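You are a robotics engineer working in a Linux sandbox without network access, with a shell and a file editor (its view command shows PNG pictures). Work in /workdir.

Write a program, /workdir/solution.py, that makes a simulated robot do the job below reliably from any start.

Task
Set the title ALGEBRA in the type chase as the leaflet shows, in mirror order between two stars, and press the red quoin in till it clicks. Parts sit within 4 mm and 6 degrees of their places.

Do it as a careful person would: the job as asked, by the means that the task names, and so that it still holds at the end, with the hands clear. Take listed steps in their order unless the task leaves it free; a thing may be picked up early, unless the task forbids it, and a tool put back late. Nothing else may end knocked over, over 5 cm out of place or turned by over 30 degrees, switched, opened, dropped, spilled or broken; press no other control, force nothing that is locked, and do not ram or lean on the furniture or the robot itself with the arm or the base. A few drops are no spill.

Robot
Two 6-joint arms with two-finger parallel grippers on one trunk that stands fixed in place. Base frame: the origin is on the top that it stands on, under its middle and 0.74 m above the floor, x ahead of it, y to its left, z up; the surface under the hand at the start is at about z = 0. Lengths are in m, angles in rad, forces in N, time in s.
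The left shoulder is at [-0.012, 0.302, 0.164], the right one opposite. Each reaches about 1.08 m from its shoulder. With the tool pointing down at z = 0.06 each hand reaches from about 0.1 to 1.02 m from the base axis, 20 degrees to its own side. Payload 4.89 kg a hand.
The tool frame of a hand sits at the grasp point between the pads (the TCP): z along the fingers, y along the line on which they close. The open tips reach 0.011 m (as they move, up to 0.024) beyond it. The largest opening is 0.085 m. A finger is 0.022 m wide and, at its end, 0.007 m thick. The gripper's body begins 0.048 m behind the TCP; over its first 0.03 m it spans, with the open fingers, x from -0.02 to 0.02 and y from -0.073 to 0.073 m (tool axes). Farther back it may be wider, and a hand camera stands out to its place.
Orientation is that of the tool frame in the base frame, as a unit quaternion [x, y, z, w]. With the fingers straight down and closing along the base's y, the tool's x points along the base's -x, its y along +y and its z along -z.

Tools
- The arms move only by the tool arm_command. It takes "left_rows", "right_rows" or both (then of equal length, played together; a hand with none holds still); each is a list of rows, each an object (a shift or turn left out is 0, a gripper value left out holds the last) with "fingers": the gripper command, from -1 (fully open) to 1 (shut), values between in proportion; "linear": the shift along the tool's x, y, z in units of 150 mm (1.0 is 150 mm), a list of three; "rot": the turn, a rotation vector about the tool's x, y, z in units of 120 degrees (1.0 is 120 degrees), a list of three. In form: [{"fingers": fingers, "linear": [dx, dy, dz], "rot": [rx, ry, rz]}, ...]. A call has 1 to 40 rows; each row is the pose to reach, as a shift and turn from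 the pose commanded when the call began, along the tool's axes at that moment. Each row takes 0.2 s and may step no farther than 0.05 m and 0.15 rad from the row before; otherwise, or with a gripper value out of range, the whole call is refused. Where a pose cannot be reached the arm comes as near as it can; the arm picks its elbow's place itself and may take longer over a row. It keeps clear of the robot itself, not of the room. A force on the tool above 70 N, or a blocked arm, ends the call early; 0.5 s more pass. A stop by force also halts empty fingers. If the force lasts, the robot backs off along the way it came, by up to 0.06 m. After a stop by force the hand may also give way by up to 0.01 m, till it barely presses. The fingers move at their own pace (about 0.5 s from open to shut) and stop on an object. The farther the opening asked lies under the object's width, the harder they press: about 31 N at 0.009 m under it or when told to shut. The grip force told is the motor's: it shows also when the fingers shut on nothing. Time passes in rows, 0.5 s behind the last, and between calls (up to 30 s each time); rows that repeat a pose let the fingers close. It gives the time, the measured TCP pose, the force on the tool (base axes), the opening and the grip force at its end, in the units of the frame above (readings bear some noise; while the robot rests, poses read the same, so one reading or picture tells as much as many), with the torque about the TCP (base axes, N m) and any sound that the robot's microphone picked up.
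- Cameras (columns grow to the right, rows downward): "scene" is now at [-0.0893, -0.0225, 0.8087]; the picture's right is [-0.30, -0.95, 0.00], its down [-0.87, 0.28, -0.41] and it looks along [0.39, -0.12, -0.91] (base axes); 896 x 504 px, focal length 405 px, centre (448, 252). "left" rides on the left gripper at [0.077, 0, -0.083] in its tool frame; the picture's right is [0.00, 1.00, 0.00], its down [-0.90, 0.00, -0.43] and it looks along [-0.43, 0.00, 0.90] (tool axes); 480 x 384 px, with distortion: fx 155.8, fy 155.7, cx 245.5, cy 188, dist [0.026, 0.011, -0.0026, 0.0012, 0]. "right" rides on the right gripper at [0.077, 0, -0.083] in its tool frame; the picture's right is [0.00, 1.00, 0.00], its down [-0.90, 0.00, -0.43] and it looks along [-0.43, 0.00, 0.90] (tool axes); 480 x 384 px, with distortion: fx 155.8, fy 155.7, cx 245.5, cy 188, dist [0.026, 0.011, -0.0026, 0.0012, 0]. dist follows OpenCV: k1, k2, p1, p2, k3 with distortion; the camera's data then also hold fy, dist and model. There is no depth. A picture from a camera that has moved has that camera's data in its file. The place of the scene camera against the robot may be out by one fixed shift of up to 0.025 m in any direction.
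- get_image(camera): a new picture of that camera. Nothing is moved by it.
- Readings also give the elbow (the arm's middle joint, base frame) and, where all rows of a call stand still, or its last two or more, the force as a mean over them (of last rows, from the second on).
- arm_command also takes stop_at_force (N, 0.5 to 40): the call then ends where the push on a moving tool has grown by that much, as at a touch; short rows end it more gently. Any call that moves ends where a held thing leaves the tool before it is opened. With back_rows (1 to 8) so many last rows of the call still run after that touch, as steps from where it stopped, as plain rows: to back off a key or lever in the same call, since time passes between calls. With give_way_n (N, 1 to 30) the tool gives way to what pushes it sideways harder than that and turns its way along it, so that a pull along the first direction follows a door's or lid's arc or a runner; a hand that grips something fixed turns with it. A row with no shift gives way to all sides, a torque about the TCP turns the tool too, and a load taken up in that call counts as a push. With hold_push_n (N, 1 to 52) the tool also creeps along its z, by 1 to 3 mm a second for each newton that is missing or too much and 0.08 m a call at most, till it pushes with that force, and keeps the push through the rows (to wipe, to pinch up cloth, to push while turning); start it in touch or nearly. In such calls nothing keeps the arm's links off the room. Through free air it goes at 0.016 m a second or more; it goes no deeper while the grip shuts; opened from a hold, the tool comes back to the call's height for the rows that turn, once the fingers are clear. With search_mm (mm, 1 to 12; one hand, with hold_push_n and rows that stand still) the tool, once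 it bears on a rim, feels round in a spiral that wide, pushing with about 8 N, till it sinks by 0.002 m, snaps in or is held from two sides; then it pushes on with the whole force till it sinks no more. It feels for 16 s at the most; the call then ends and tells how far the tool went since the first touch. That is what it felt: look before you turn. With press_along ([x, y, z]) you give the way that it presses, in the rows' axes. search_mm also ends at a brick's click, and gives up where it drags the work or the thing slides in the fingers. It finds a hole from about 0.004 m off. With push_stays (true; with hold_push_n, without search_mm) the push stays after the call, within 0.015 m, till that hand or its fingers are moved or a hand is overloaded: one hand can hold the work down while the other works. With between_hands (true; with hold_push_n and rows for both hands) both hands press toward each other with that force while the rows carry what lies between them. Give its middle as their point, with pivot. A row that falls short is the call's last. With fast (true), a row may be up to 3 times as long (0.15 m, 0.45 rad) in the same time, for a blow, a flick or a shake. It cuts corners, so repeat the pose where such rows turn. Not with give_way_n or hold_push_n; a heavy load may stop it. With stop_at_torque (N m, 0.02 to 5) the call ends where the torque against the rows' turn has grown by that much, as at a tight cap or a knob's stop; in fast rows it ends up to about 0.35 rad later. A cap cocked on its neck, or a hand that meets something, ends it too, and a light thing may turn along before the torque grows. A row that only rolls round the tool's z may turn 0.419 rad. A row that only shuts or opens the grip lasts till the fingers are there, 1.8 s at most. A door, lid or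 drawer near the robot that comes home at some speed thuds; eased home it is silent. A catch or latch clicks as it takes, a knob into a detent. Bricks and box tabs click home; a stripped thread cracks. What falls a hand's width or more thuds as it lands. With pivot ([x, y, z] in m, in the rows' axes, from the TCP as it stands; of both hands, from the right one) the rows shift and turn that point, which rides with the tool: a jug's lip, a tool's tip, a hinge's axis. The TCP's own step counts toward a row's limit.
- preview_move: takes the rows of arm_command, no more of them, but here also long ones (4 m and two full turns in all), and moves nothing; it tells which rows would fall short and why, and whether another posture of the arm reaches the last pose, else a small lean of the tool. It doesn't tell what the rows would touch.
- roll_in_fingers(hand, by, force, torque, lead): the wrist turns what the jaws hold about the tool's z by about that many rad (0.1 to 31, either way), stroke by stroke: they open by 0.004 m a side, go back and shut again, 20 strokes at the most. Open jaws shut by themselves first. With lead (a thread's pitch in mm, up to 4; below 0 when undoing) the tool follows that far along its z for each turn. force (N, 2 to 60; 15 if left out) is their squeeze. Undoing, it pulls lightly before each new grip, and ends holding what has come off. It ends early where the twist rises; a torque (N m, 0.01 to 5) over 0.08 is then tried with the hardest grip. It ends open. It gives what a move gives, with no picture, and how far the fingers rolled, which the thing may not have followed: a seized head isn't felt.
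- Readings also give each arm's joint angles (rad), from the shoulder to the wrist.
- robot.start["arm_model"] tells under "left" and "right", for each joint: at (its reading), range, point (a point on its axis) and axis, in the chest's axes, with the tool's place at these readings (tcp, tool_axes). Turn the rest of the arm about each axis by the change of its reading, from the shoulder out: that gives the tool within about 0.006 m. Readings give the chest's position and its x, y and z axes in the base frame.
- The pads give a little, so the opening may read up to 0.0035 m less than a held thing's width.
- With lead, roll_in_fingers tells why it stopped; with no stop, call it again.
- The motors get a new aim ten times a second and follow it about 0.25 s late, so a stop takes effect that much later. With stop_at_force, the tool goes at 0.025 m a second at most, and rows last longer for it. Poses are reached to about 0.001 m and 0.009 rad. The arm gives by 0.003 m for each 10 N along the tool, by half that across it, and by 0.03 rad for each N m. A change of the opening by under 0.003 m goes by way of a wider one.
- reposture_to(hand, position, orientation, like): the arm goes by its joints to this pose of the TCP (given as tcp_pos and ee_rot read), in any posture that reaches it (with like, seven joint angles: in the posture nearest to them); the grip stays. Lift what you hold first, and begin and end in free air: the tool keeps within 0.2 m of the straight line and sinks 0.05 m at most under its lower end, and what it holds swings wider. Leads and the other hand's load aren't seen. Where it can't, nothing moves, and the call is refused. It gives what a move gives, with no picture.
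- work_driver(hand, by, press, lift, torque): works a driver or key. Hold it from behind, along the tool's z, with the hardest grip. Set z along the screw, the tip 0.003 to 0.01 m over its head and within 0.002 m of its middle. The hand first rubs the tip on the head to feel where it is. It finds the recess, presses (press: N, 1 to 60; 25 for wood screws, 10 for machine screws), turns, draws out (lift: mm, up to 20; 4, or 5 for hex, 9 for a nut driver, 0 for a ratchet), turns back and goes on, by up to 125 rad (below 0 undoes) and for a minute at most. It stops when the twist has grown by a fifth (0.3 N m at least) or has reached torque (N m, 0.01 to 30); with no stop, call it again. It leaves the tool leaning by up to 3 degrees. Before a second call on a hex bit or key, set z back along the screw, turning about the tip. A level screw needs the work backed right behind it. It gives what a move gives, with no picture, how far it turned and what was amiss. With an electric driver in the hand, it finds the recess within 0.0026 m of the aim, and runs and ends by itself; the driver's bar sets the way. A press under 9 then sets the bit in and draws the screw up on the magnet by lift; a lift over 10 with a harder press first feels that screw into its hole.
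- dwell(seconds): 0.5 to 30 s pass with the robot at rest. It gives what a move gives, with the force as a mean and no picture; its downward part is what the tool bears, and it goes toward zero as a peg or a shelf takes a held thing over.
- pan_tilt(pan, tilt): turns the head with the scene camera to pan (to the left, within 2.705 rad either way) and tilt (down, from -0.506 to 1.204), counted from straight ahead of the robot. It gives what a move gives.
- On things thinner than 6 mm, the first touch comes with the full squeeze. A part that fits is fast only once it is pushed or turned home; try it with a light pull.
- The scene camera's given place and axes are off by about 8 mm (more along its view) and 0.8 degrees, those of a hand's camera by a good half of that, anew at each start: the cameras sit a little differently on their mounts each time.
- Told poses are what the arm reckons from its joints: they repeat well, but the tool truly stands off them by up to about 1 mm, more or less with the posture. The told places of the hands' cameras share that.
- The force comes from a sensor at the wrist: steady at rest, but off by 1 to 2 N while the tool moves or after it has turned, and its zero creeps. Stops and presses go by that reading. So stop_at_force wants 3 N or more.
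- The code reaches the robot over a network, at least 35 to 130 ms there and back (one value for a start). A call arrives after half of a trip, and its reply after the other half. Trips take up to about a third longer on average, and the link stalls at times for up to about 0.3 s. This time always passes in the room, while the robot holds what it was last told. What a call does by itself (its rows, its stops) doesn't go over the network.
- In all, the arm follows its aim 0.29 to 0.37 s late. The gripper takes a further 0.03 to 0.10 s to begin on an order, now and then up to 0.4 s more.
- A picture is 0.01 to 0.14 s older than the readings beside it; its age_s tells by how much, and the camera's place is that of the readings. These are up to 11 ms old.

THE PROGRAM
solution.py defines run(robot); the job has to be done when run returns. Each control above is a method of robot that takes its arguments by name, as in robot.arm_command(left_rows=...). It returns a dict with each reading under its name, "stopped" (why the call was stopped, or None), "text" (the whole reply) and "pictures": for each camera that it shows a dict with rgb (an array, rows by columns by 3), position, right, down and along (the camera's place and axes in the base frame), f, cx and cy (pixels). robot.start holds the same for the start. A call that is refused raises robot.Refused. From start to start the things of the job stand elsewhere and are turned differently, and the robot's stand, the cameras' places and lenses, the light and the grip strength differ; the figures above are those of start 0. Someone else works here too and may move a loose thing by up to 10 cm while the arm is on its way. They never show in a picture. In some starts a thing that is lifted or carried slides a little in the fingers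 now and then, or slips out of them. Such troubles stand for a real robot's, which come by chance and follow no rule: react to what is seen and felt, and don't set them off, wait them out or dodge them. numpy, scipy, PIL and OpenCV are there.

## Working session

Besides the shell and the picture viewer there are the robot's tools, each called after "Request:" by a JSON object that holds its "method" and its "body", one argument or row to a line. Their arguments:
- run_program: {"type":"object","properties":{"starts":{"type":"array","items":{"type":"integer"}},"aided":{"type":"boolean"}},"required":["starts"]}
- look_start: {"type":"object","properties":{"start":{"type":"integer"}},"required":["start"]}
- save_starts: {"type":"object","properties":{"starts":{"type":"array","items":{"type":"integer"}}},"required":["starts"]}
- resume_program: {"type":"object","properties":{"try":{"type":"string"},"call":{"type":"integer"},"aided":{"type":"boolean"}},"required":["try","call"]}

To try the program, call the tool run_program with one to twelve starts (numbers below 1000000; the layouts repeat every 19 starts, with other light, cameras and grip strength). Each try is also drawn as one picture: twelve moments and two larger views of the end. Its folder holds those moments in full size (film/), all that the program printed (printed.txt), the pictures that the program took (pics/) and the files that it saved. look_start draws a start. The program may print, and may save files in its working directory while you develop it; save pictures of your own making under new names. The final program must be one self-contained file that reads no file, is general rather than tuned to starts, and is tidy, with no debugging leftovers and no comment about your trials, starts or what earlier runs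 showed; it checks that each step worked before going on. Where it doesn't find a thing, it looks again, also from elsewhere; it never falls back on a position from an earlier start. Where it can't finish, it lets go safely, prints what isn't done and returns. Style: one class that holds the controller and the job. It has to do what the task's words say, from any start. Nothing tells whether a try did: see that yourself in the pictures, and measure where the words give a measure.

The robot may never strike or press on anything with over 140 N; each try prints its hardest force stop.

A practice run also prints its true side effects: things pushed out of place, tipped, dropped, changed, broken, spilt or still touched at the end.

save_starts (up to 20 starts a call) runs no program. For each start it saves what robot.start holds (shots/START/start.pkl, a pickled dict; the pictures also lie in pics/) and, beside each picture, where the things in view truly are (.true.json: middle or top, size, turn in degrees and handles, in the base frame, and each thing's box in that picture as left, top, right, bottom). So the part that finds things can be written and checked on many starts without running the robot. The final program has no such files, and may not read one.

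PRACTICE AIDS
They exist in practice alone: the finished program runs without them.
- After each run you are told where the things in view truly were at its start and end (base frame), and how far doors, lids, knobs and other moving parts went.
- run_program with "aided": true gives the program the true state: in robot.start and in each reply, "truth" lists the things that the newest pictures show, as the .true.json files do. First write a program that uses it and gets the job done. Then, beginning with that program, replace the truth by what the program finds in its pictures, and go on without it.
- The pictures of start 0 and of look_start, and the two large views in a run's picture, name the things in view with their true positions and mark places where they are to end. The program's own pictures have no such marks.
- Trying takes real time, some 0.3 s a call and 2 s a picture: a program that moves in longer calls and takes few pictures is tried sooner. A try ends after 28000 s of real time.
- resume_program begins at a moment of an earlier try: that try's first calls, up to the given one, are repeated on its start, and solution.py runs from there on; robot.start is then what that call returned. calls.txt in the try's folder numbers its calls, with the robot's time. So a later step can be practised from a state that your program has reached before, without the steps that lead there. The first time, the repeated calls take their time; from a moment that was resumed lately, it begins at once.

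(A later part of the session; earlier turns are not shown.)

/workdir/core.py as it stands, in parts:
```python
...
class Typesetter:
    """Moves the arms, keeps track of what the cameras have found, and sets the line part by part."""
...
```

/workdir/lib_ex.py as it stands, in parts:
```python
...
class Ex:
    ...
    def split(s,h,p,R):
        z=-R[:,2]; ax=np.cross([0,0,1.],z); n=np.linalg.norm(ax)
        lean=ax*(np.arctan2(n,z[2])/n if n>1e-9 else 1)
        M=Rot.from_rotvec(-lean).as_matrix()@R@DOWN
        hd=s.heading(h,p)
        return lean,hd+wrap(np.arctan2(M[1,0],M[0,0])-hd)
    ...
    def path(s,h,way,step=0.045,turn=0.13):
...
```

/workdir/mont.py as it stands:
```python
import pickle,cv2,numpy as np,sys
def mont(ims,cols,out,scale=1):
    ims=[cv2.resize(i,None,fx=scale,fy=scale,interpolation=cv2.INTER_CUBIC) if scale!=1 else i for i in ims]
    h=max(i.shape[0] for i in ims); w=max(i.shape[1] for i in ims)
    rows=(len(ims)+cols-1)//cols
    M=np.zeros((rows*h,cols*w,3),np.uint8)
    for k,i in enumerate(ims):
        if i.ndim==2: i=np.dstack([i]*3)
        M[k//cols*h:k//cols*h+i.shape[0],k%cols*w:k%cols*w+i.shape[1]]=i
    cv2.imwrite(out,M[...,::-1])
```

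```bash
cd /workdir && sed -n '1250,1560p' core.py
```

```text
        """Whether the load still is about where it was gripped."""
        x, y, _ = self.pose()[1] @ self.load.axes[:, 0]
        part, middle = self.load.part, self.load_middle()[:2]
        part.frame, part.base = np.r_[middle, np.arctan2(y, x)], self.foot()
        return self.refit(part, [view], (6, 2)) and distance(part, middle) < 3.5

    def line_end(self):
        return SLOT[0] + sum(part.size[0] for part in self.seated)

    def next_place(self, kind):
        """The u of the next part's middle when the line is packed to the left."""
        return (self.line_end() + SLOT[1]) / 2 if kind == QUOIN else self.line_end() + WIDTH[kind] / 2

    def slot_frame(self, u):
        return np.r_[to_world(self.chase, (u, 0), 0)[:2], self.chase[2]]

    def as_seated(self, kind):
        """A part of this kind as it sits next in the line."""
        return make_part(kind, self.slot_frame(self.next_place(kind)), upright_size(kind), SLOT_Z, 1)

    def enter_slot(self, u):
        """Lower the load into the slot, feeling for it where it lands on a rim or on its neighbour."""
        across, along = iter((0.6, -0.6, 1.2, -1.2, 1.8, -1.8)), iter((1.5, 3))
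        v, shift, height = 0, 0, LINE_Z + 5
        while v is not None and shift is not None:
            self.follow([self.in_slot(u + shift, v, height)])
            if self.load:
                self.lower(self.in_slot(u + shift, v, SLOT_Z - 2), 4)
            if not self.load:
                break
            self.note("enter", shift, v, to_frame(self.chase, self.load_middle()) - (u, 0), self.foot(),
                      self.state[self.hand + "_ft_force"], self.state[self.hand + "_wrist_torque"])
            if self.foot() < CHASE_Z - 1.5:
                return True
            if self.foot() < LINE_Z - 3:
                v = next(across, None)
            else:
                shift = next(along, None)
            height = self.foot() + 3
            self.rise(3)
            if not self.load:
                break
        return False

    def insert(self):
        """Set the load next in the line. True once a sort is seen to sit there or the quoin has clicked."""
        kind = self.load.part.kind
        u = self.next_place(kind)
        entry = u if kind == QUOIN else u + 2
        if not self.travel(self.in_slot(entry, 0, LINE_Z + 8)) or not self.load:
            return False
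        view = self.look()
        if not self.sits_in_hand(view) or not self.track_chase(view):
            return False
        if self.enter_slot(entry):
            if kind == QUOIN:
                self.press_home()
            else:
                v = to_frame(self.chase, self.load_middle())[1]
                self.follow([self.in_slot(u - 0.3, v, self.foot() + 0.7)], step=1, stop_at_force=4)
                self.note("slid", self.load and to_frame(self.chase, self.load_middle()) - (u, 0), self.state[self.hand + "_ft_force"])
        elif self.load:
            return False
        self.release()
        if not self.unset() or (kind != QUOIN and self.confirm(kind, self.look())):
            return True
        self.inspect(self.as_seated(kind).frame[:2])
        return False

    def press_home(self):
        for force in (15, 25, 40):
            if self.load and self.unset():
                position, axes = self.pose()
                self.lower((position - 14 * UP, axes), force)
                self.note("press", force, self.unset(), self.pose()[0])

    def confirm(self, kind, view):
        """Count a sort of this kind as set if the view, or a closer one, shows it next in the line."""
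        for side in (0, 1, -1):
            if side:
                view = self.look_at(top_of(self.as_seated(kind)), [self.chase[2] + side * np.pi / 2])
            if view and self.track_chase(view):
                meant, seen = self.as_seated(kind), self.as_seated(kind)
                fits = self.refit(seen, [view], likeness=0.74)
                self.note("sits", kind, fits and distance(seen, meant.frame[:2]) < 2.8, seen.frame - meant.frame)
                if fits and distance(seen, meant.frame[:2]) < 2.8:
                    self.seated.append(meant)
                    return True
        return False

    def proofread(self):
        """Check the line from the left. Sorts after one that has left its place count as loose again."""
        view, sorts, self.seated = self.look_at_line(), self.seated, []
        if all(self.confirm(sort.kind, view) for sort in sorts):
            return True
        self.loose += reversed(sorts[len(self.seated) + 1:])
        return False

    def set_part(self, part):
        """Take an upright part to its place in the line."""
        if part.kind == QUOIN and not self.proofread():
            return False
        if part.kind == STAR and not part.faced and not self.find_nick(part):
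            return self.move_aside(part)
        # The fingers keep clear of the neighbour on the left; the camera looks along the chase.
        shift = 0 if part.kind == QUOIN else (FINGER_WIDTH - part.size[0]) / 2 + 1
        turns = (2, 0) if self.next_place(part.kind) < 0 else (0, 2)
        grip = self.choose_grip(part, [(turn, 0, shift, spare) for spare in (7, 4) for turn in turns])
        if grip is None:
            return self.move_aside(part)
        if part.kind == QUOIN:  # it fits either way round
            part.frame[2] += grip[0] * np.pi / 2
            grip = (0, *grip[1:])
        return self.pick(part, grip) and abs(self.gap() - BODY) < 1.2 and self.insert()

    def put_back(self, part):
        """Take an upright spare sort to where it stood at first."""
        home = self.homes[part.kind]
        grip = self.choose_grip(part, [(turn % 4, 0, 0, 7) for turn in np.arange(4) + self.setbacks])
        if grip is None:
            return self.move_aside(part)
        return self.pick(part, grip) and self.put_down(
            [(middle_of(home), self.carrying(middle_of(home), yawed(home.frame[2])))])

    def strays(self):
        """The kinds of the spare sorts that are not known to stand as they did at first."""
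        return [kind for kind, home in self.homes.items() if not any(
            part.kind == kind and part.upright and distance(part, home.frame[:2]) < 30
            and abs(wrap(part.frame[2] - home.frame[2])) < 0.35 for part in self.loose)]

    def advance(self, kind):
        """Take the next step towards having a part of this kind in its place. False if it went wrong."""
        for part in self.loose:
            if self.is_askew(part) and self.setbacks % 4 < 3:
                return self.fish_out(part)
            if inside(to_frame(self.chase, part.frame), SLOT, 24):
                return self.move_aside(part)
        parts = [part for part in self.loose if part.kind == kind or not part.upright]
        if not parts:
            return False
        part = min(parts, key=lambda part: (not part.upright, part.kind != kind, part.faced))
        if sum(distance(part, xy) < 8 for xy in self.blanks) % 2:
            return self.move_aside(part)  # the usual grip has failed here
        if not part.upright:
            return self.stand_up(part)
        return self.put_back(part) if kind in SPARES else self.set_part(part)

    def recover(self):
        """Put down what is held and look at everything anew."""
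        self.setbacks += 1
        self.note("SETBACK", self.setbacks)
        if self.load:
            self.put_down(self.resting_poses())
        if self.load:
            self.let_go()
        views = self.overview()
        if views:
            self.refind_chase(views)
            if self.leaflet is None:
                self.find_leaflet(views)
            self.survey(views, afresh=self.setbacks % 4 == 0)

    def let_go(self):
        """Lower the load onto whatever lies below, and open the hand."""
        position, axes = self.pose()
        self.lower((position - self.load_middle()[2] * UP, axes), 4)
        self.release()

    def work_off(self, remaining):
        """Work till remaining gives no more kinds, or the attempts are used up."""
        count = np.inf
        for _ in range(150):
            if len(remaining()) < count:
                self.setbacks, self.blanks = 0, []
            count = len(remaining())
            if count == 0 or self.setbacks >= 15:
                return
            if not self.advance(remaining()[0]):
                self.recover()

    def ready_camera(self, hand):
        for attempt in range(3):
            if (self.chase is not None and attempt == 0) or self.find_chase():
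                self.use(hand)
                if self.calibrate():
                    return True
        return False

    def prepare(self):
        """Park both hands, calibrate their cameras, and find the chase, the board and the parts."""
        for hand in SIDE:
            self.hand = hand
            self.rise(max(0, 350 - self.pose()[0][2]))
            self.park()
        if not all(self.ready_camera(hand) for hand in SIDE):
            return False
        while self.setbacks < 3:
            views = self.overview()
            if views and self.find_board(views):
                self.find_leaflet(views)
                self.survey(views)
                return True
            self.setbacks += 1
        return False

    def tidy_up(self):
        """Look whether a falling part has hit a spare sort, and if so put that back."""
        if self.drops:
            self.loose = [part for part in self.loose if part.kind not in self.homes]
            for home in self.homes.values():
                self.inspect(home.frame[:2])
        self.work_off(self.strays)

    def unset(self):
        return LINE[len(self.seated):]

    def report(self):
        if self.unset():
            print("Not done: still to be set:", " ".join(self.unset()))
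        else:
            print("The line is set and the quoin has clicked.")
        if self.strays():
            print("Not done: spare sorts that may be out of place:", " ".join(self.strays()))
        if self.drops:
            print("Times that a part slipped out of the fingers:", self.drops)

    def set_line(self):
        if self.prepare():
            self.work_off(self.unset)
        if not self.unset():
            self.tidy_up()

    def stand_clear(self):
        if self.load:
            self.let_go()
        self.park()

    def run(self):
        for step in (self.set_line, self.stand_clear):
            try:
                step()
            except self.robot.Refused as refusal:
                print("A move was refused:", refusal)
        self.report()


def run(robot):
    Typesetter(robot).run()
```

```bash
cd /workdir && cat dev.py; cat hook.py | head -60; cat lp.py; cat pv.py; cat nt.sh; ls runs/027_start8553; head -c 1500 runs/027_start8553/calls.txt
```

```text
# ---- dev hooks
import time, traceback, pickle
np.set_printoptions(suppress=True, precision=2, linewidth=220)
def strip(o): return {**o,'pictures':{c:{k:v for k,v in p.items() if k!='rgb'} for c,p in (o.get('pictures') or {}).items()}}
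class Counted:
    def __init__(s, r): s.r=r; s.n=0; s.pics=0; s.start=r.start; s.Refused=r.Refused; s.truth={}; s.log=[('start',{},strip(r.start))]
    def __getattr__(s, name):
        f=getattr(s.r,name)
        def g(**k):
            s.n+=1; s.pics+=name=='get_image'; out=f(**k); s.log.append((name,k,strip(out)))
            if name=='get_image': s.truth=out.get('truth') or []
            return out
        return g
def note(self,*w):
    f=lambda x: f"{x:.2f}" if isinstance(x,(float,np.floating)) else str(x).replace('\n',' ')[:520]
    LOG.write(f"[{self.robot.n} t{self.state['t']:.0f}] "+' '.join(map(f,w))+'\n'); LOG.flush()
Typesetter.note=note
def true_near(self,part):
    T=[t for t in self.robot.truth if t['name'].startswith(('brass','star','quoin'))]
    if not T: return ''
    t=min(T,key=lambda t:np.linalg.norm(np.array(t['centre'][:2])*1000-part.frame[:2]))
    k=t['name'][6].upper() if t['name'][0]=='b' else {'s':'*','q':'Q'}[t['name'][0]]
    d=np.array(t['centre'])*1000-middle_of(part)
    return f"true {k} off {d.round(1)} yaw {wrap(t['yaw']-np.degrees(part.frame[2]),180 if k in '*Q' else 360):.0f} tilt {t['tilt']}"
def _wrap():
    refit,identify=Typesetter.refit,Typesetter.identify
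    def r(self,part,*a,**k):
        ok=refit(self,part,*a,**k); x=true_near(self,part)
        if x: self.note('   ',x)
        return ok
    def i(self,*a):
        p=identify(self,*a)
        if p is not None and true_near(self,p): self.note('   ',p.kind,true_near(self,p))
        return p
    Typesetter.refit,Typesetter.identify=r,i
_wrap()
def run(robot):
    global LOG
    LOG=open('notes.txt','w'); c=Counted(robot); t=Typesetter(c); t0=time.process_time()
    try: t.run()
    except Exception: print(traceback.format_exc()[-900:])
    pickle.dump(c.log,open('rec.pkl','wb'))
    print('calls',c.n,'pics',c.pics,'t',round(t.state['t']),'cpu',round(time.process_time()-t0))


_survey=Typesetter.survey
def survey(self,views,afresh=False):
    if not self.seated:
        for k in LINE[:9]: self.seated.append(self.as_seated(k))
    return _survey(self,views,afresh)
Typesetter.survey=survey
import sys,glob,json,numpy as np
run=sys.argv[1]; t0,t1=map(float,sys.argv[2:4])
calls=[(int(l.split()[0]),float(l.split()[1])) for l in open(f'runs/{run}/calls.txt') if 'get_image' in l]
fs=sorted((f for f in glob.glob(f'runs/{run}/pics/*.json') if not f.split('/')[-1].startswith('000')),key=lambda f:int(f.split('/')[-1].split('_')[0]))
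out=[]
for (c,t),f in zip(calls,fs):
    if t0<=t<=t1:
        j=json.load(open(f)); p=np.array(j['position'])*1000
        out.append(f"{c}@{t:.0f}{f.split('_')[-1][0]}({p[0]:.0f},{p[1]:.0f},{p[2]:.0f})")
print(' '.join(out))
# usage: pv.py run cols scale call[:x0,y0,x1,y1] ...   (call = number of the get_image call)
import sys,glob,cv2,numpy as np
from mont import mont
run,cols,scale=sys.argv[1],int(sys.argv[2]),float(sys.argv[3])
calls=[int(l.split()[0]) for l in open(f'runs/{run}/calls.txt') if 'get_image' in l]
fs=sorted((f for f in glob.glob(f'runs/{run}/pics/*.png') if not f.split('/')[-1].startswith('000')),key=lambda f:int(f.split('/')[-1].split('_')[0]))
ims=[]
for a in sys.argv[4:]:
    c,*box=a.split(':'); c=int(c); k=max(i for i,x in enumerate(calls) if x<=c)
    im=cv2.imread(fs[k])[...,::-1].copy()
    if box: x0,y0,x1,y1=map(int,box[0].split(',')); im=im[y0:y1,x0:x1].copy()
    cv2.putText(im,str(calls[k]),(2,12),0,0.4,(0,255,255),1); ims.append(im)
print(len(calls),len(fs))
mont(ims,cols,'v/a.png',scale)
# usage: nt.sh run_dir [from-call] [to-call] [width]
awk -v a=${2:-0} -v b=${3:-99999} '{n=substr($1,2)+0} n>=a && n<=b' runs/$1/notes.txt | sed 's/^\[\([0-9]*\) t[0-9]*\]/\1/; s/  */ /g; s/hand would fall short: //; s/(1 is at the shoulder)//; s/\[ /[/g; s/ \]/]/g; s/ tilt 0$//' | awk '/^[0-9]+ (. |None )?true/{sub(/^[0-9]+ /,""); printf " | %s",$0; next} {printf "%s%s",(NR>1?"\n":""),$0} END{print ""}' | cut -c1-${4:-150}
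calls.txt
film
film.png
pics
printed.txt
solution.py
1 2.1 s arm_command
2 4.5 s arm_command
3 6.2 s arm_command
4 8.6 s arm_command
5 10.0 s arm_command
6 11.1 s pan_tilt
7 11.2 s get_image
8 14.3 s arm_command
9 18.3 s arm_command
10 18.4 s get_image
11 20.0 s arm_command
12 20.0 s get_image
13 22.8 s arm_command
14 22.9 s get_image
15 25.9 s arm_command
16 26.0 s get_image
17 27.6 s arm_command
18 27.6 s get_image
19 31.8 s arm_command
20 31.9 s get_image
21 36.1 s arm_command
22 36.2 s get_image
23 37.8 s arm_command
24 37.9 s get_image
25 44.3 s arm_command
26 47.9 s arm_command
27 48.0 s get_image
28 49.6 s arm_command
29 49.6 s get_image
30 52.4 s arm_command
31 52.5 s get_image
32 57.9 s arm_command
33 58.0 s get_image
34 59.6 s arm_command
35 59.7 s get_image
36 63.9 s arm_command
37 63.9 s get_image
38 68.1 s arm_command
39 68.2 s get_image
40 69.8 s arm_command
41 69.9 s get_image
42 72.0 s preview_move
43 76.2 s arm_command
44 76.3 s get_image
45 76.4 s preview_move
46 78.7 s arm_command
47 78.8 s get_image
48 78.9 s preview_move
49 80.9 s arm_command
50 81.0 s get_image
51 81.1 s preview_move
52 83.0 s arm_command
53 83.1 s get_image
54 85.5 s arm_command
55 85.6 s preview_move
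56 89.2 s arm_command
57 89.3 s get_image
58 89.4 s preview_move
59 91.7 s arm_command
60 91.8 s get_image
61 91.9 s preview_move
62 93.9 s arm_command
63 94.0 s get_image
64 94.1 s preview_move
65 96.0 s arm_command
66 96.1 s get_image
67 101.0 s arm_command
68 101.1 s preview_move
69 104.3 s arm_command
70 104.3 s get_image
71 104.5 s prev
```

```bash
cd /workdir && python3 lp.py 027_start8553 95 700; echo; echo; python3 lp.py 027_start26615 95 620; cat rj.py; sed -n 1,5p runs/027_start8553/calls.txt >/dev/null; grep -v "get_image\|preview_move\|s arm_command$" runs/027_start8553/calls.txt | head
```

```text
66@96l(349,311,283) 70@104r(304,-138,152) 73@106r(305,-53,152) 76@109r(139,-9,153) 79@111r(79,-69,152) 82@114r(270,4,151) 85@116r(329,66,152) 88@119r(346,-226,152) 91@122r(285,-284,151) 94@126r(134,-81,152) 97@127r(134,4,151) 100@132r(228,-196,156) 103@134r(288,-257,156) 107@142l(128,138,152) 110@145l(68,198,152) 114@153r(250,-308,156) 117@157r(292,-206,156) 121@165l(123,112,153) 124@167l(124,28,152) 127@170l(177,98,157) 130@172l(177,184,156) 133@178l(412,92,140) 137@187l(455,195,140) 141@198r(424,-272,151) 144@201r(332,-198,175) 151@216r(237,-37,171) 157@225r(238,-35,183) 160@231r(248,-6,175) 166@243r(238,-50,170) 172@252r(237,-47,183) 175@254r(344,-175,176) 181@264r(238,-67,171) 189@275r(131,-38,152) 192@277r(212,-14,152) 195@282r(323,-102,283) 198@284r(157,-200,283) 201@286r(215,-302,283) 204@289r(330,-392,283) 208@294l(324,47,282) 211@297l(160,147,283) 214@299l(221,248,283) 217@301l(336,337,283) 221@310r(312,-149,152) 224@312r(288,-68,151) 227@315r(201,37,167) 230@318r(218,-16,182) 233@320r(193,65,183) 237@330l(147,129,151) 240@332l(110,52,152) 243@334l(100,145,153) 246@338l(156,252,152) 249@341l(402,162,140) 252@345l(483,189,140) 255@348l(377,294,140) 258@349l(351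,376,140) 261@353l(248,199,156) 264@356l(274,118,156) 269@368r(412,-326,140) 272@372r(451,-251,140) 276@381l(441,358,140) 279@385l(466,278,139) 282@390l(130,-61,175) 288@399l(244,-71,170) 318@443l(127,63,152) 321@445l(209,48,152) 324@450l(374,-4,283) 327@453l(209,98,282) 330@455l(270,197,283) 333@457l(386,286,283) 337@463r(371,-53,282) 340@465r(206,-151,282) 343@467r(265,-252,282) 346@470r(381,-343,283) 349@475r(109,-18,152) 352@477r(126,64,152) 355@479r(201,35,168) 358@482r(197,4,182) 361@484r(213,86,183) 365@493l(124,114,154) 368@494l(110,30,152) 371@498l(253,276,140) 374@502l(278,394,141) 377@506l(179,230,152) 380@509l(80,162,152) 383@512l(207,121,170) 386@514l(191,37,169) 389@516l(191,-1,171) 392@518l(207,82,170) 396@526r(239,-193,169) 399@528r(216,-85,171) 403@536l(188,194,157) 406@538l(172,112,156) 410@545r(216,-173,172) 413@548r(192,-65,169) 416@552r(126,97,175) 423@566r(247,-70,171) 452@605r(131,-33,151) 455@607r(217,-23,152) 458@612r(346,-77,283) 461@614r(181,-176,284) 464@617r(240,-277,283) 467@619r(355,-368,283) 471@625l(348,22,283) 474@628l(184,122,281) 477@630l(244,223,283) 480@632l(362,311,283) 483@638l(110,59,153) 486@639l(122,-26,152) 489@642l(201,35,168) 492@645l(199,74,183) 495@646l(209,-10,182) 498@650l(166,4,152) 501@652l(100,58,152) 504@654l(41,38,140) 507@656l(51,-46,140) 510@658l(28,-41,140) 513@662l(81,26,140) 516@665l(411,170,140) 520@674l(464,73,139) 523@678l(274,-3,171) 526@682l(207,49,170) 530@690r(437,-316,140) 533@696r(544,-346,140) 536@700r(466,-54,140)


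58@96l(269,-26,138) 60@100l(343,-68,173) 62@102l(342,-136,173) 65@112r(308,-26,254) 67@113r(332,-26,172) 69@116r(371,3,199) 71@122r(347,14,173) 73@123r(348,84,172) 75@127r(268,-24,136) 77@132r(342,-68,173) 79@133r(340,-139,172) 82@139r(452,-77,283) 85@142r(286,-176,283) 88@144r(346,-275,283) 91@146r(462,-367,282) 95@152l(451,25,282) 98@154l(286,123,282) 101@156l(346,224,283) 104@158l(462,315,282) 108@168r(420,-158,152) 111@170r(419,-74,152) 114@172r(415,-44,152) 117@174r(415,41,151) 120@177r(263,-85,152) 123@178r(204,-147,152) 127@185l(252,288,140) 130@188l(296,390,141) 134@195r(334,-239,156) 137@197r(337,-153,156) 141@204l(432,175,151) 144@205l(432,91,153) 147@210l(417,192,152) 150@212l(417,278,152) 153@216l(270,204,152) 156@217l(210,145,151) 159@220l(262,146,156) 162@223l(322,205,156) 166@230r(352,-423,140) 169@232r(352,-337,140) 172@235r(337,-310,156) 175@237r(336,-224,155) 178@239r(317,-200,156) 181@241r(256,-259,155) 185@250l(518,160,140) 189@259l(561,261,140) 193@272r(514,-184,150) 196@274r(527,-66,175) 203@290r(335,-39,171) 209@299r(336,-37,184) 212@303r(336,-170,174) 218@314r(337,-51,170) 224@322r(335,-49,184) 228@332l(389,356,129) 232@342l(267,440,129) 235@347l(305,234,130) 238@354l(280,365,181) 241@359l(424,46,282) 244@361l(260,148,283) 247@363l(322,247,284) 250@365l(438,335,284) 254@371r(422,-105,281) 257@374r(255,-203,283) 260@376r(312,-304,282) 263@378r(426,-396,282) 267@386l(257,284,140) 270@389l(315,390,139) 273@393l(290,38,168) 276@396l(283,66,183) 279@398l(363,92,183) 283@407r(374,-131,150) 286@408r(347,-48,152) 290@416l(409,253,152) 293@418l(434,172,151) 296@421l(265,276,139) 299@424l(321,383,140) 302@428l(246,202,152) 305@430l(206,128,152) 308@432l(261,129,156) 311@436l(300,202,157) 314@439l(508,230,139) 317@442l(588,256,140) 320@449l(384,94,170) 323@450l(303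,69,171) 327@458r(358,-191,170) 330@461r(398,-117,170) 334@469l(379,175,135) 337@473l(439,38,135) 341@481l(516,234,136) 344@484l(506,207,169) 356@504l(399,159,152) 359@506l(424,78,152) 362@508l(472,-4,283) 365@511l(310,97,284) 368@513l(371,196,284) 371@515l(487,284,283) 375@521r(471,-56,283) 378@524r(305,-153,284) 381@526r(363,-254,282) 384@528r(477,-346,283) 388@536l(444,186,152) 391@537l(429,102,152) 394@540l(291,37,167) 397@542l(303,89,184) 400@544l(286,4,183) 403@549l(404,142,151) 406@551l(475,188,152) 409@554l(311,172,152) 412@555l(229,190,151) 415@559l(354,304,152) 418@561l(306,375,152) 421@565l(328,208,156) 424@567l(377,139,155) 429@580r(556,-187,140) 433@589r(578,-295,140) 437@599l(535,158,139) 441@608l(595,250,140) 444@611l(560,194,152) 447@613l(477,210,151) 450@616l(430,176,157) 453@618l(478,108,156)
"""Views of a run from its pictures and json files alone."""
import glob,json,cv2,pickle,os,numpy as np,core
from types import SimpleNamespace
from scipy.spatial.transform import Rotation
np.set_printoptions(suppress=True,precision=2,linewidth=200)
CAM=np.array([[0,1,0],[-0.9,0,-0.43],[-0.43,0,0.9]]); CAM=CAM/np.linalg.norm(CAM,axis=1,keepdims=True)
def setup(run,chase):
    calls=[int(l.split()[0]) for l in open(f'runs/{run}/calls.txt') if 'get_image' in l]
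    fs=sorted((f for f in glob.glob(f'runs/{run}/pics/*.png') if not os.path.basename(f).startswith('000')),key=lambda f:int(os.path.basename(f).split('_')[0]))
    files=dict(zip(calls,fs))
    start=pickle.load(open('runs/020_start2/rec.pkl','rb'))[0][2]
    class R:
        n=0
        def get_image(s,camera):
            f=files[s.n]; return {'pictures':{camera:{**json.load(open(f[:-4]+'.json')),'rgb':cv2.imread(f)[...,::-1]}}}
    r=R(); r.start=start; t=core.Typesetter(r); t.chase=np.array(chase,float); t.board=np.r_[core.to_world(t.chase,(0,20),0)[:2],t.chase[2]]
    def view(n,held=False):
        n=max(k for k in files if k<=n); r.n=n; t.hand=files[n].split('_')[-1][:-4]; j=json.load(open(files[n][:-4]+'.json'))
        A=np.array([j['right'],j['down'],j['along']]).T@CAM; A=Rotation.from_matrix(A)
        t.state={t.hand+'_tcp_pos':np.array(j['position'])-A.apply(core.CAMERA)/1000,t.hand+'_ee_rot':A.as_quat(),t.hand+'_finger_gap':0.035}
        t.load=held or None; v=t.look(); t.load=None; v.n=n; return v
    for hand in ('left','right'):
        ns=[n for n in calls if hand in files[n] and n<42]
        views=[view(n) for n in ns]
        frames=[t.match_chase(v,t.chase,40,t.chase[2]+np.radians(np.arange(-4,5)),1)[1] for v in views]
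        x,good,count=t.fit_chase(views,[core.chase_edges(*p,4) for p in zip(views,frames)],True)
        t.chase,t.mount[hand]=x[:3],x[6:]; t.white[hand]=np.median([v.white for v in views],0)
    return t,view
6 11.1 s pan_tilt
```

```bash
cd /workdir && cp solution.py final_b.py && cp core.py core_v6.py && cat > limit.py <<'EOF'


_adv=Typesetter.advance
def advance(self,kind):
    if self.robot.n>LIMIT: raise RuntimeError('limit')
    return _adv(self,kind)
Typesetter.advance=advance
LIMIT=420
EOF
cat core.py dev.py limit.py > solution.py
```

```text
(no output)
```

Request:
{"method": "run_program", "body": {
  "starts": [8553,26615],
  "aided": true
}}

```text
start 8553: the program ran to its end; ended at 709 s after 501 calls; force stops 0; side effects: none; picture: runs/028_start8553/film.png
truly, at the start (base frame, m): star ornament middle [0.339, -0.282, 0.024], turned 95.0 degrees; brass a letter middle [0.172, -0.034, 0.024], turned 18.0 degrees; brass r letter middle [0.34, -0.097, 0.024], turned -88.0 degrees; brass b letter middle [0.324, 0.003, 0.024], turned -108.0 degrees; brass e letter middle [0.13, -0.069, 0.024], turned -40.0 degrees; brass g letter middle [0.26, 0.351, 0.012], turned -14.0 degrees; brass l letter middle [0.312, 0.33, 0.007], turned 75.0 degrees; brass a letter middle [0.116, 0.2, 0.024], turned -29.0 degrees; star ornament middle [0.157, 0.069, 0.024], turned -30.0 degrees; quoin middle [0.242, -0.245, 0.033], turned -17.0 degrees; leaflet middle [0.527, -0.084, 0.133], turned -90.0 degrees; brass p letter middle [0.281, -0.197, 0.028], turned -92.0 degrees; brass f letter middle [0.213, 0.143, 0.028], turned -90.0 degrees; cream work board middle [0.257, -0.027, 0.011], turned -90.0 degrees
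truly, at the end (base frame, m): star ornament middle [0.307, -0.03, 0.024], turned 111.0 degrees; brass a letter middle [0.172, -0.034, 0.024], turned 18.0 degrees; brass r letter middle [0.34, -0.097, 0.024], turned -88.0 degrees; brass b letter middle [0.324, 0.003, 0.024], turned -108.0 degrees; brass e letter middle [0.13, -0.069, 0.024], turned -40.0 degrees; brass g letter middle [0.26, 0.351, 0.012], turned -14.0 degrees; brass l letter middle [0.347, 0.25, 0.024], turned 45.0 degrees; brass a letter middle [0.116, 0.2, 0.024], turned -29.0 degrees; star ornament middle [0.157, 0.069, 0.024], turned -30.0 degrees; quoin middle [0.242, -0.245, 0.033], turned -17.0 degrees; brass f letter middle [0.213, 0.143, 0.028], turned -90.0 degrees; type chase middle [0.237, -0.027, 0.021], turned -90.0 degrees; cream work board middle [0.257, -0.027, 0.011], turned -90.0 degrees; brass p letter middle [0.281, -0.197, 0.028], turned -92.0 degrees; yellow duster middle [0.413, -0.693, 0.024], its own corners [[0.32, -0.665, 0.007], [0.354, -0.715, 0.006], [0.465, -0.772, 0.006], [0.42, -0.592, 0.016]], 25% lying open; leaflet middle [0.527, -0.084, 0.133], turned -90.0 degrees
Traceback (most recent call last):
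  File "solution.py", line 1539, in run
    try: t.run()
         ~~~~~^^
  File "solution.py", line 1490, in run
    step()
    ~~~~^^
  File "solution.py", line 1478, in set_line
    self.work_off(self.unset)
    ~~~~~~~~~~~~~^^^^^^^^^^^^
  File "solution.py", line 1427, in work_off
    if not self.advance(remaining()[0]):
           ~~~~~~~~~~~~^^^^^^^^^^^^^^^^
  File "solution.py", line 1547, in advance
    if self.robot.n>LIMIT: raise RuntimeError('limit')
                           ^^^^^^^^^^^^^^^^^^^^^^^^^^^
RuntimeError: limit

calls 501 pics 154 t 708 cpu 65

start 26615: the program ran to its end; ended at 569 s after 424 calls; force stops 0; side effects: none; picture: runs/028_start26615/film.png
truly, at the start (base frame, m): star ornament middle [0.463, -0.117, 0.024], turned 39.0 degrees; brass a letter middle [0.26, -0.146, 0.024], turned -17.0 degrees; brass r letter middle [0.396, -0.384, 0.009], turned -95.0 degrees; brass b letter middle [0.277, 0.338, 0.008], turned 157.0 degrees; brass e letter middle [0.378, -0.261, 0.028], turned -143.0 degrees; brass g letter middle [0.474, 0.133, 0.024], turned -110.0 degrees; brass l letter middle [0.46, 0.0, 0.024], turned -130.0 degrees; brass a letter middle [0.451, 0.232, 0.024], turned 114.0 degrees; star ornament middle [0.257, 0.139, 0.024], turned -143.0 degrees; quoin middle [0.313, -0.252, 0.033], turned -90.0 degrees; leaflet middle [0.638, -0.011, 0.133], turned -88.0 degrees; type chase middle [0.337, -0.027, 0.021], turned -90.0 degrees; cream work board middle [0.357, -0.027, 0.011], turned -90.0 degrees; brass f letter middle [0.313, 0.143, 0.028], turned -90.0 degrees; brass p letter middle [0.381, -0.197, 0.028], turned -92.0 degrees
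truly, at the end (base frame, m): star ornament middle [0.337, 0.045, 0.032], turned -90.0 degrees; brass a letter middle [0.337, 0.03, 0.032], turned -90.0 degrees; brass r letter middle [0.396, -0.384, 0.009], turned -95.0 degrees; brass b letter middle [0.277, 0.338, 0.008], turned 157.0 degrees; brass e letter middle [0.378, -0.261, 0.028], turned -143.0 degrees; brass g letter middle [0.458, 0.149, 0.024], turned -22.0 degrees; brass l letter middle [0.46, 0.0, 0.024], turned -130.0 degrees; brass a letter middle [0.451, 0.232, 0.024], turned 114.0 degrees; star ornament middle [0.257, 0.139, 0.024], turned -143.0 degrees; quoin middle [0.313, -0.252, 0.033], turned -90.0 degrees; leaflet middle [0.638, -0.011, 0.133], turned -88.0 degrees; brass f letter middle [0.313, 0.143, 0.028], turned -90.0 degrees; cream work board middle [0.357, -0.027, 0.011], turned -90.0 degrees; type chase middle [0.337, -0.027, 0.021], turned -90.0 degrees; yellow duster middle [0.514, -0.693, 0.024], its own corners [[0.421, -0.665, 0.007], [0.455, -0.715, 0.006], [0.565, -0.771, 0.006], [0.52, -0.592, 0.016]], 25% lying open; brass p letter middle [0.381, -0.197, 0.028], turned -92.0 degrees
Traceback (most recent call last):
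  File "solution.py", line 1539, in run
    try: t.run()
         ~~~~~^^
  File "solution.py", line 1490, in run
    step()
    ~~~~^^
  File "solution.py", line 1478, in set_line
    self.work_off(self.unset)
    ~~~~~~~~~~~~~^^^^^^^^^^^^
  File "solution.py", line 1427, in work_off
    if not self.advance(remaining()[0]):
           ~~~~~~~~~~~~^^^^^^^^^^^^^^^^
  File "solution.py", line 1547, in advance
    if self.robot.n>LIMIT: raise RuntimeError('limit')
                           ^^^^^^^^^^^^^^^^^^^^^^^^^^^
RuntimeError: limit

calls 424 pics 132 t 569 cpu 59
```

```bash
cd /workdir && cp final_b.py solution.py; sh nt.sh 028_start8553 0 330 175
```

```text
7 find chase 0.78 [230. -30. -1.57]
24 calibrate left [244.2 -25.64 -1.53] [2.15 6.17 10.8] 428 623
27 find chase 0.78 [230. -30. -1.57]
43 calibrate left [243.64 -25.44 -1.53] [2.4 5.58 10.38] 472 659
60 calibrate right [237.38 -26.28 -1.57] [-6.54 -0.69 1.74] 955 1136
85 board 0.74 [259.01 -27.04 -1.58]
85 leaflet 0.78 [57.92 179.99]
85 trace [346.71 -97.42] 1.01
92 face [346.71 -97.42] R 0.94 [340.28 -96.18 35.] 272.85 | R true R off [-0.3 -0.8 0.5] yaw -1
92 trace [138.82 -70.52] 0.92
98 face [138.82 -70.52] E 0.93 [130.34 -68.26 35.] 320.77 | E true E off [-0.3 -0.7 0.5] yaw -1
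98 trace [331.15 4.65] 0.90
104 face [331.15 4.65] B 0.89 [324.58 3.68 35.] 251.85 | B true B off [-0.6 -0.7 0.5] yaw 0
104 trace [337.89 -285.39] 0.86
110 face [337.89 -285.39] * 0.90 [339.71 -281.92 35.] 275.07 | * true * off [-0.7 -0.1 0.5] yaw -0
110 trace [174.95 -40.67] 0.78
116 face [174.95 -40.67] A 0.90 [172.37 -32.93 35.] 18.75 | A true A off [-0.4 -1.1 0.5] yaw -1
116 trace [125.98 195.54] 0.77
123 face [125.98 195.54] P 0.11 [139.26 199.27 35.] 270.14
123 boxes 0.38 [23 21 16]@12 0.32 [13 21 34]@12
123 trace [248.04 -248.99] 0.76
130 face [248.04 -248.99] L 0.41 [247.67 -242.07 39.] 159.67
130 boxes 0.32 [23 21 13]@17 0.97 [13 21 34]@16 | Q true Q off [-0.7 -0.4 -0.] yaw -0
130 trace [288.26 -199.17] 0.73
136 face [288.26 -199.17] P 0.92 [281.47 -196.12 39.] 267.86 | P true P off [-0.5 -0.9 0.5] yaw 0
136 trace [153.42 65.42] 0.66
143 face [153.42 65.42] * 0.64 [165.53 72.01 35.] 152.24
143 boxes 0.43 [23 21 13]@12
143 trace [217.75 141.14] 0.62
149 face [217.75 141.14] E 0.38 [218.16 147.18 39.] 271.77
149 boxes 0.39 [23 21 13]@16
149 trace [457.74 138.1] 0.50
156 face [457.74 138.1] L 0.39 [460.2 126.98 23.] 93.68
156 boxes 0.16 [23 21 13]@1x
160 nick -1 0.90 -0.02
163 nick 1 0.90 0.60
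164 PICK right * [339.71 -281.92 7.94] (2.0, 0.0, 5.8, 7.0)
166 refit * 0.85 [-0.38 -0.23 -0.11] | true * off [-0.3 0.2 0.5] yaw 0
169 gripped 21.30 21.10 [-0.33 0.07 0.4]
171 LOST * [290.5 -122.5 98.9] 0.00
171 STOPPED stopped in row 19 (right hand): the held thing left the tool; the commanded pose is now the measured one
171 SETBACK 1
196 refind 0.78 [4.42 -1.73 -3.]
203 face [296.17 -122.09] F 0.25 [304.16 -134.68 35.] -0.36
203 boxes 0.38 [23 13 21]@12
203 trace [312.52 -139.27] 0.85
209 face [312.52 -139.27] L 0.40 [312.11 -148.49 35.] 87.49
209 boxes 0.86 [23 13 21]@12 | None true * off [-1. 0.6 0.4] yaw -89 tilt 90
209 trace [125.99 197.54] 0.62
216 face [125.99 197.54] A 0.26 [122.65 199.3 35.] 335.01
216 boxes 0.45 [23 21 19]@13
216 trace [169.45 73.35] 0.59
222 face [169.45 73.35] * 0.48 [165.64 67.32 35.] 288.64
222 boxes 0.36 [23 21 13]@12
222 trace [455.74 138.1] 0.52
229 face [455.74 138.1] L 0.40 [455.05 127.74 23.] 98.16
229 boxes 0.17 [21 13 23]@4
229 trace [221.76 145.12] 0.49
235 face [221.76 145.12] F 0.37 [213.81 134.29 39.] 270.70
235 boxes 0.38 [23 13 21]@19
235 trace [258.56 -131.04] 0.39
242 face [258.56 -131.04] L 0.37 [252.06 -138.15 35.] 267.80
242 boxes 0.27 [23 13 21]@12? 0.25 [23 21 16]@30?
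242 trace [467.79 -307.95] 0.39
249 face [467.79 -307.95] * 0.45 [467.2 -294.69 23.] 338.97
249 boxes 0.15 [23 21 19]@1
252 side 87.18 * 0.87 [0.72 -1.52 3.16]
252 refit * [0.68 1.1 0.56] [-0.31 0.06 -0.05] | true * off [-0.7 0.6 0.4] yaw -89 tilt 90
253 PICK right * [310.69 -137.55 1.52] (2.0, -0.6, 2.5, 7.0)
255 refit * [0.68 1.1 0.56 0.87] [0.05 0.17 -0.38] | true * off [-0.7 0.4 0.4] yaw -89 tilt 90
258 gripped 12.40 12.40 [-0.24 -0.24 -0.54]
260 put down [318.93 -47.3 12.]
263 put at [0.42 -0.03 -0.77]
271 face [318.93 -47.3] * 0.86 [319.21 -46.98 35.] 248.39 | * true * off [-0.2 -1. 0.5] yaw -0
274 nick -1 0.86 0.00
277 nick 1 0.89 0.66
278 PICK right * [319.21 -46.98 7.48] (2.0, 0.0, 5.8, 7.0)
281 refit * 0.74 [-0.06 -0.05 -0.2] | true * off [-0.1 -1. 0.5] yaw -0
284 gripped 21.30 21.10 [0.1 0.04 0.1]
286 LOST * [293.9 -12. 98.8] 0.00
286 STOPPED stopped in row 15 (right hand): the held thing left the tool; the commanded pose is now the measured one
286 SETBACK 2
311 refind 0.79 [6. -1.49 3.]
317 face [298.55 -15.78] * 0.36 [300.68 -27.04 35.] 117.20
317 boxes 0.27 [23 17 21]@12
317 trace [315.01 -27.28] 0.79
323 face [315.01 -27.28] * 0.45 [312.71 -26.57 35.] 291.02
323 boxes 0.43 [23 21 13]@12
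323 trace [258.6 336.97] 0.64
330 face [258.6 336.97] P 0.24 [270.02 329.95 23.] 240.02
330 boxes 0.35 [23 21 13]@0
330 trace [125.97 193.54] 0.59
```

```bash
cd /workdir && sh nt.sh 028_start26615 0 430 175
```

```text
7 find chase 0.68 [344. -26. -1.57]
24 calibrate left [338.87 -22.79 -1.58] [6.57 1.64 14.51] 95 128
27 find chase 0.68 [344. -28. -1.57]
43 calibrate left [344.61 -26.5 -1.62] [4.99 8.06 19.43] 500 639
60 calibrate right [336.23 -27.44 -1.57] [-2.87 0.08 -11.92] 893 1063
85 board 0.77 [359.5 -27.9 -1.59]
85 leaflet 0.91 [-11.99 184.58]
85 trace [463.6 -116.19] 1.14
92 face [463.6 -116.19] * 0.88 [462.25 -117.04 35.] 218.34 | * true * off [0.7 0. 0.5] yaw 1
92 trace [456.13 -0.] 1.03
98 face [456.13 -0.] L 0.93 [459.33 -0.17 35.] 229.88 | L true L off [0.7 0.2 0.5] yaw 0
98 trace [297.33 331.54] 1.02
105 face [297.33 331.54] L 0.46 [286.74 325.75 23.] 95.67
105 boxes 0.59 [23 21 19]@4 0.26 [13 21 34]@1 | None true B off [-8.8 1.1 -5.5] yaw 146 tilt 90
105 trace [260.95 -143.78] 0.94
112 face [260.95 -143.78] A 0.94 [259.61 -146.01 35.] 343.01 | A true A off [0.4 0. 0.5] yaw -0
112 trace [377.83 -196.34] 0.85
118 face [377.83 -196.34] P 0.92 [380.28 -196.96 39.] 267.82 | P true P off [0.7 -0. 0.5] yaw 0
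118 trace [473.05 133.66] 0.84
125 face [473.05 133.66] G 0.50 [481.23 137.42 35.] 249.47
125 boxes 0.58 [23 21 16]@13 0.29 [34 21 13]@16 | None true G off [-4. -2.8 3.4] yaw 93
125 trace [269.28 146.11] 0.83
131 face [269.28 146.11] L 0.51 [279.13 134.88 35.] -6.96
131 boxes 0.29 [23 17 21]@12 0.35 [34 21 13]@12
131 trace [463.32 237.9] 0.80
137 face [463.32 237.9] L 0.21 [468.85 239.71 35.] -2.42
137 boxes 0.55 [23 21 19]@17 0.32 [13 21 34]@12
137 trace [380.3 -266.41] 0.68
144 face [380.3 -266.41] E 0.91 [377.46 -260.95 39.] 216.79 | E true E off [0.5 -0.1 0.5] yaw 0
144 trace [321.31 146.97] 0.67
151 face [321.31 146.97] F 0.52 [319.87 148.37 39.] 268.38
151 boxes 0.34 [21 13 23]@18 0.32 [34 13 21]@16
151 trace [395.81 -380.78] 0.66
158 face [395.81 -380.78] L 0.39 [382.51 -382.58 23.] 352.65
158 boxes 0.91 [23 21 16]@0 0.41 [21 13 34]@0 | None true R off [0.7 -0.7 0.5] yaw -180 tilt 90
158 trace [316.45 -259.02] 0.62
164 face [316.45 -259.02] F 0.42 [307.67 -253.26 39.] 92.21
164 boxes 0.37 [23 21 13]@16 1.00 [13 21 34]@16 | Q true Q off [0.3 0.1 -0.] yaw 1
164 trace [564.56 201.68] 0.43
172 face [564.56 201.68] L 0.46 [574.08 199.68 23.] 89.92
172 boxes 0.25 [23 21 16]@0x
176 nick -1 0.80 0.01
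179 nick 1 0.88 0.46
180 PICK right * [462.25 -117.04 6.95] (2.0, 0.0, 5.8, 7.0)
183 refit * 0.85 [-0.43 -0.83 0.45] | true * off [1.2 0.9 0.5] yaw 0
186 gripped 21.30 21.10 [0.16 0.14 0.5]
190 refit * 0.63 [-0.6 -2.76 -0.07] | true * off [1.2 1.4 0.4] yaw 0
190 track right [-0.37 -0.12 -0.11] [-0.05 0.03 -0.] 106 113
192 enter 0 0 [0.63 0.24] 20.02 [-0.1, 0.6, 0.3] [-0.02, 0.02, 0.01]
193 slid [-0.17 0.23] [-0.4, 0.0, -0.4]
196 track right [0.2 0.13 -0.06] [-0.1 0.05 -0.] 114 138
196 refit * 0.85 [-0.31 -1.71 1.49] | true * off [0.9 0.7 0.5] yaw -1
196 sits * True [-0.31 -1.71 0.03]
197 PICK right A [259.61 -146.01 5.99] (2.0, 0.0, 3.0, 7.0)
199 refit A 0.88 [-0.98 -0.63 -0.74] | true A off [1.4 0.6 0.5] yaw 1
202 gripped 21.30 21.10 [0.62 -0.14 -0.7]
205 refit A 0.63 [-0.34 -1.29 -3.19] | true A off [0.6 0.3 0.6] yaw 3
205 track right [0.08 -0.06 0.07] [-0.02 0.04 0.11] 114 122
207 enter 0 0 [-0.6 -0.46] 30.03 [0.2, 0.0, 1.9] [0.03, 0.01, -0.01]
210 enter 0 0.60 [0.31 0.81] 19.90 [-0.4, 0.2, 0.6] [-0.03, 0.04, 0.02]
211 slid [0.31 0.7] [0.3, -0.3, -0.9]
214 track right [-0.18 0.01 -0.02] [-0.14 0.05 0.13] 132 149
214 refit A 0.91 [0.29 -1.13 -1.2] | true A off [0.5 0.4 0.5] yaw 1
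214 sits A True [0.29 -1.13 -0.02]
218 side 10.74 L 0.64 [-4.9 0.09 2.91]
222 side 100.74 E 0.60 [0.25 -1.73 2.74]
225 side 280.74 G 0.32 [-0.82 0.77 3.14]
226 PICK left None [285.77 336.87 3.33] (1.0, 0.3, 0.0, 7.0, 10.5)
228 refit None [0.12 0.35 0.46 0.08] [-5.22 1.36 -0.93] | true B off [-8.8 1.1 -5.5] yaw -34 tilt 90
228 SETBACK 1
253 refind 0.85 [0. 0. 0.]
260 face [285.77 336.87] L 0.49 [296.59 340.53 23.] 183.56
260 boxes 0.47 [21 17 23]@0
263 line ['*', 'A']
269 face [336.23 38.33] L 0.49 [327.82 40.19 66.] 49.75
269 boxes 0.43 [23 21 16]@43 0.55 [23 21 13]@30?x
269 trace [463.06 225.9] 0.94
275 face [463.06 225.9] L 0.59 [457.28 221.55 35.] 93.44
275 boxes 0.49 [23 21 16]@12
275 trace [295.33 331.58] 0.85
281 face [295.33 331.58] L 0.44 [302.76 336.17 23.] 348.68
281 boxes 0.33 [23 21 16]@0
281 trace [265.23 144.2] 0.85
287 face [265.23 144.2] * 0.47 [264.33 141.32 35.] 189.63
287 boxes 0.34 [23 21 13]@12
287 trace [317.26 145.06] 0.56
293 face [317.26 145.06] F 0.54 [321.99 144.6 39.] 267.09
293 boxes 0.47 [23 21 13]@16
293 trace [356.94 38.17] 0.38
299 face [356.94 38.17] A 0.47 [343.35 34.32 53.] 265.39
299 boxes 0.53 [23 13 21]@31?x
299 trace [562.56 201.72] 0.36
305 face [562.56 201.72] * 0.27 [549.13 205.4 23.] 254.64
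305 boxes 0.19 [23 21 19]@0x
308 side 157.23 F 0.48 [2.91 -1.23 4.74]
311 side 247.23 A 0.30 [1.93 2.89 1.27]
314 side 427.23 * 0.46 [-0.9 4.41 -0.04]
315 PICK left None [477.96 135.76 5.89] (3.0, 0.0, 0.0, 7.0, 10.5)
317 refit None [0.33 0.45 0.4 0.49] [-2.46 1.49 -7.93] | true G off [-1.5 -4.2 3.4] yaw -79
320 gripped 21.30 23.00 [0.1 0.55 0.39]
322 put down [453.41 150.09 12.]
324 put at [-0.02 -0.39 0.41]
332 face [453.41 150.09] E 0.49 [463.95 145.3 35.] 156.76
332 boxes 0.48 [23 21 16]@15
332 SETBACK 2
357 refind 0.88 [1.47 -1.53 -1.]
364 face [477.96 135.76] R 0.24 [471.99 148.38 35.] 313.90
364 boxes 0.28 [23 17 21]@14
367 line ['*', 'A']
373 face [336.23 38.33] A 0.45 [342.55 27.06 53.] 264.21
373 boxes 0.57 [23 21 13]@43 0.60 [23 21 16]@31?x | None true A off [-2.7 -0. -17.5] yaw -180
373 trace [463.4 149.87] 0.94
379 face [463.4 149.87] P 0.25 [460.58 163.11 35.] 72.95
379 boxes 0.50 [23 21 19]@12
379 trace [465.28 235.85] 0.44
385 face [465.28 235.85] L 0.24 [464.95 243.6 35.] 116.13
385 boxes 0.48 [21 17 23]@14
385 trace [299.02 317.5] 0.43
391 face [299.02 317.5] L 0.64 [287.37 310.75 23.] 264.59
391 boxes 0.23 [21 17 23]@0 0.30 [23 21 13]@13
391 trace [319.39 151.02] 0.39
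397 face [319.39 151.02] F 0.52 [320.93 144.67 39.] 264.90
397 boxes 0.45 [23 21 19]@21
397 trace [263.06 136.24] 0.39
403 face [263.06 136.24] P 0.26 [274.3 122.27 35.] 232.57
403 boxes 0.43 [23 13 21]@12
403 trace [589.04 -234.96] 0.37
411 face [589.04 -234.96] L 0.29 [579.83 -233.72 23.] 89.29
411 boxes 0.24 [23 21 13]@0x
411 trace [335.19 -133.4] 0.31
417 face [335.19 -133.4] L 0.37 [336.04 -136. 35.] 267.62
417 boxes 0.42 [23 13 21]@12? 0.27 [23 21 16]@31
417 trace [511.61 158.82] 0.27
424 face [511.61 158.82] L 0.58 [508.61 171.51 23.] 172.44
424 boxes 0.35 [23 21 19]@0 0.39 [23 21 13]@12
```

```bash
cd /workdir && cat > calds.py <<'EOF'
"""Collect calibration views of all runs."""
import glob,json,cv2,pickle,os,re,numpy as np
out={}
for run in sorted(glob.glob('runs/*')):
    name=os.path.basename(run); start=int(name.split('start')[1])
    if int(name[:3])<8 or not os.path.exists(run+'/calls.txt'): continue
    L=[l.split() for l in open(run+'/calls.txt')]
    if len(L)<45: continue
    calls=[int(l[0]) for l in L if 'get_image' in l]
    fs=sorted((f for f in glob.glob(run+'/pics/*.png') if not os.path.basename(f).startswith('000')),key=lambda f:int(os.path.basename(f).split('_')[0]))
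    if len(fs)!=len(calls): continue
    first_prev=min([int(l[0]) for l in L if 'preview_move' in l]+[9999])
    sel=[(c,f) for c,f in zip(calls,fs) if c<first_prev]
    kinds=''.join(f.split('_')[-1][0] for c,f in sel)
    out.setdefault(start,(name,kinds,[f for c,f in sel]))
    if len(kinds)>=len(out[start][1]): out[start]=(name,kinds,[f for c,f in sel])
for s,v in sorted(out.items()): print(s,s%19,v[0],v[1])
pickle.dump(out,open('calds.pkl','wb'))
EOF
python3 calds.py; grep -h calibrate runs/*/notes.txt | sed 's/^\[[0-9]* t[0-9]*\] //' | sort -u | awk '{print}' | tail -70 | cut -c1-100 | head -5; python3 pv.py 028_start26615 4 0.66 10 12 14 16 18 20 22 24 29 31 33 35 37 39 41 43
```

```text
0 0 019_start0 sllllllllrrrrrrrr
1 1 024_start1 sllllllllrrrrrrrr
2 2 012_start2 sllllllllrrrrrrrrrrrrllll
3 3 012_start3 sllllllllrrrrrrrrrrrrllll
4 4 012_start4 sllllllllrrrrrrrrrrrrllll
5 5 015_start5 sllllllllrrrrrrrr
6 6 020_start6 sllllllllrrrrrrrr
7 7 018_start7 sllllllllrrrrrrrr
8 8 025_start8 sllllllllrrrrrrrr
9 9 019_start9 sllllllllrrrrrrrr
10 10 025_start10 sllllllllrrrrrrrr
11 11 016_start11 sllllllllrrrrrrrr
12 12 011_start12 sllllllllrrrrrrrrrrrrllll
13 13 020_start13 sllllllllrrrrrrrr
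14 14 023_start14 sllllllllrrrrrrrr
15 15 019_start15 sllllllllrrrrrrrr
16 16 025_start16 sllllllllrrrrrrrr
17 17 022_start17 sllllllllrrrrrrrr
18 18 024_start18 sllllllllrrrrrrrr
1008 1 021_start1008 sllllllllrrrrrrrr
2121 12 021_start2121 sllllllllrrrrrrrr
3054 14 021_start3054 sllllllllrrrrrrrr
4235 17 021_start4235 sllllllllrrrrrrrr
5148 18 021_start5148 sllllllllrrrrrrrr
6272 2 021_start6272 sllllllllrrrrrrrr
7600 0 027_start7600 sllllllllrrrrrrrr
8553 3 028_start8553 sllllllllsllllllllrrrrrrrr
9504 4 027_start9504 sllllllllrrrrrrrr
11405 5 027_start11405 sllllllllrrrrrrrr
13306 6 027_start13306 sllllllllrrrrrrrr
15207 7 027_start15207 sllllllllrrrrrrrr
17108 8 027_start17108 sllllllllrrrrrrrr
19009 9 027_start19009 sllllllllrrrrrrrr
20910 10 027_start20910 sllllllllrrrrrrrr
22811 11 027_start22811 sllllllllrrrrrrrr
26615 15 027_start26615 sllllllllsllllllllsllllllllrrrrrrrr
28516 16 027_start28516 sllllllllrrrrrrrr
calibrate left [287.18 -28.15  -1.57] [ 3.28 -4.48 -3.2 ] 703 924
calibrate left [287.73  73.04  -1.57] [-1.9  -0.25 -4.57] 1018 1181
calibrate left [335.87 -76.29  -1.57] [-2.84 -1.14 -9.31] 923 1038
calibrate left [335.96  22.86  -1.57] [ 4.02 -2.66  5.95] 867 1020
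calibrate left [335.98 -76.04  -1.57] [-2.71 -1.24 -9.33] 950 1030
132 132
```

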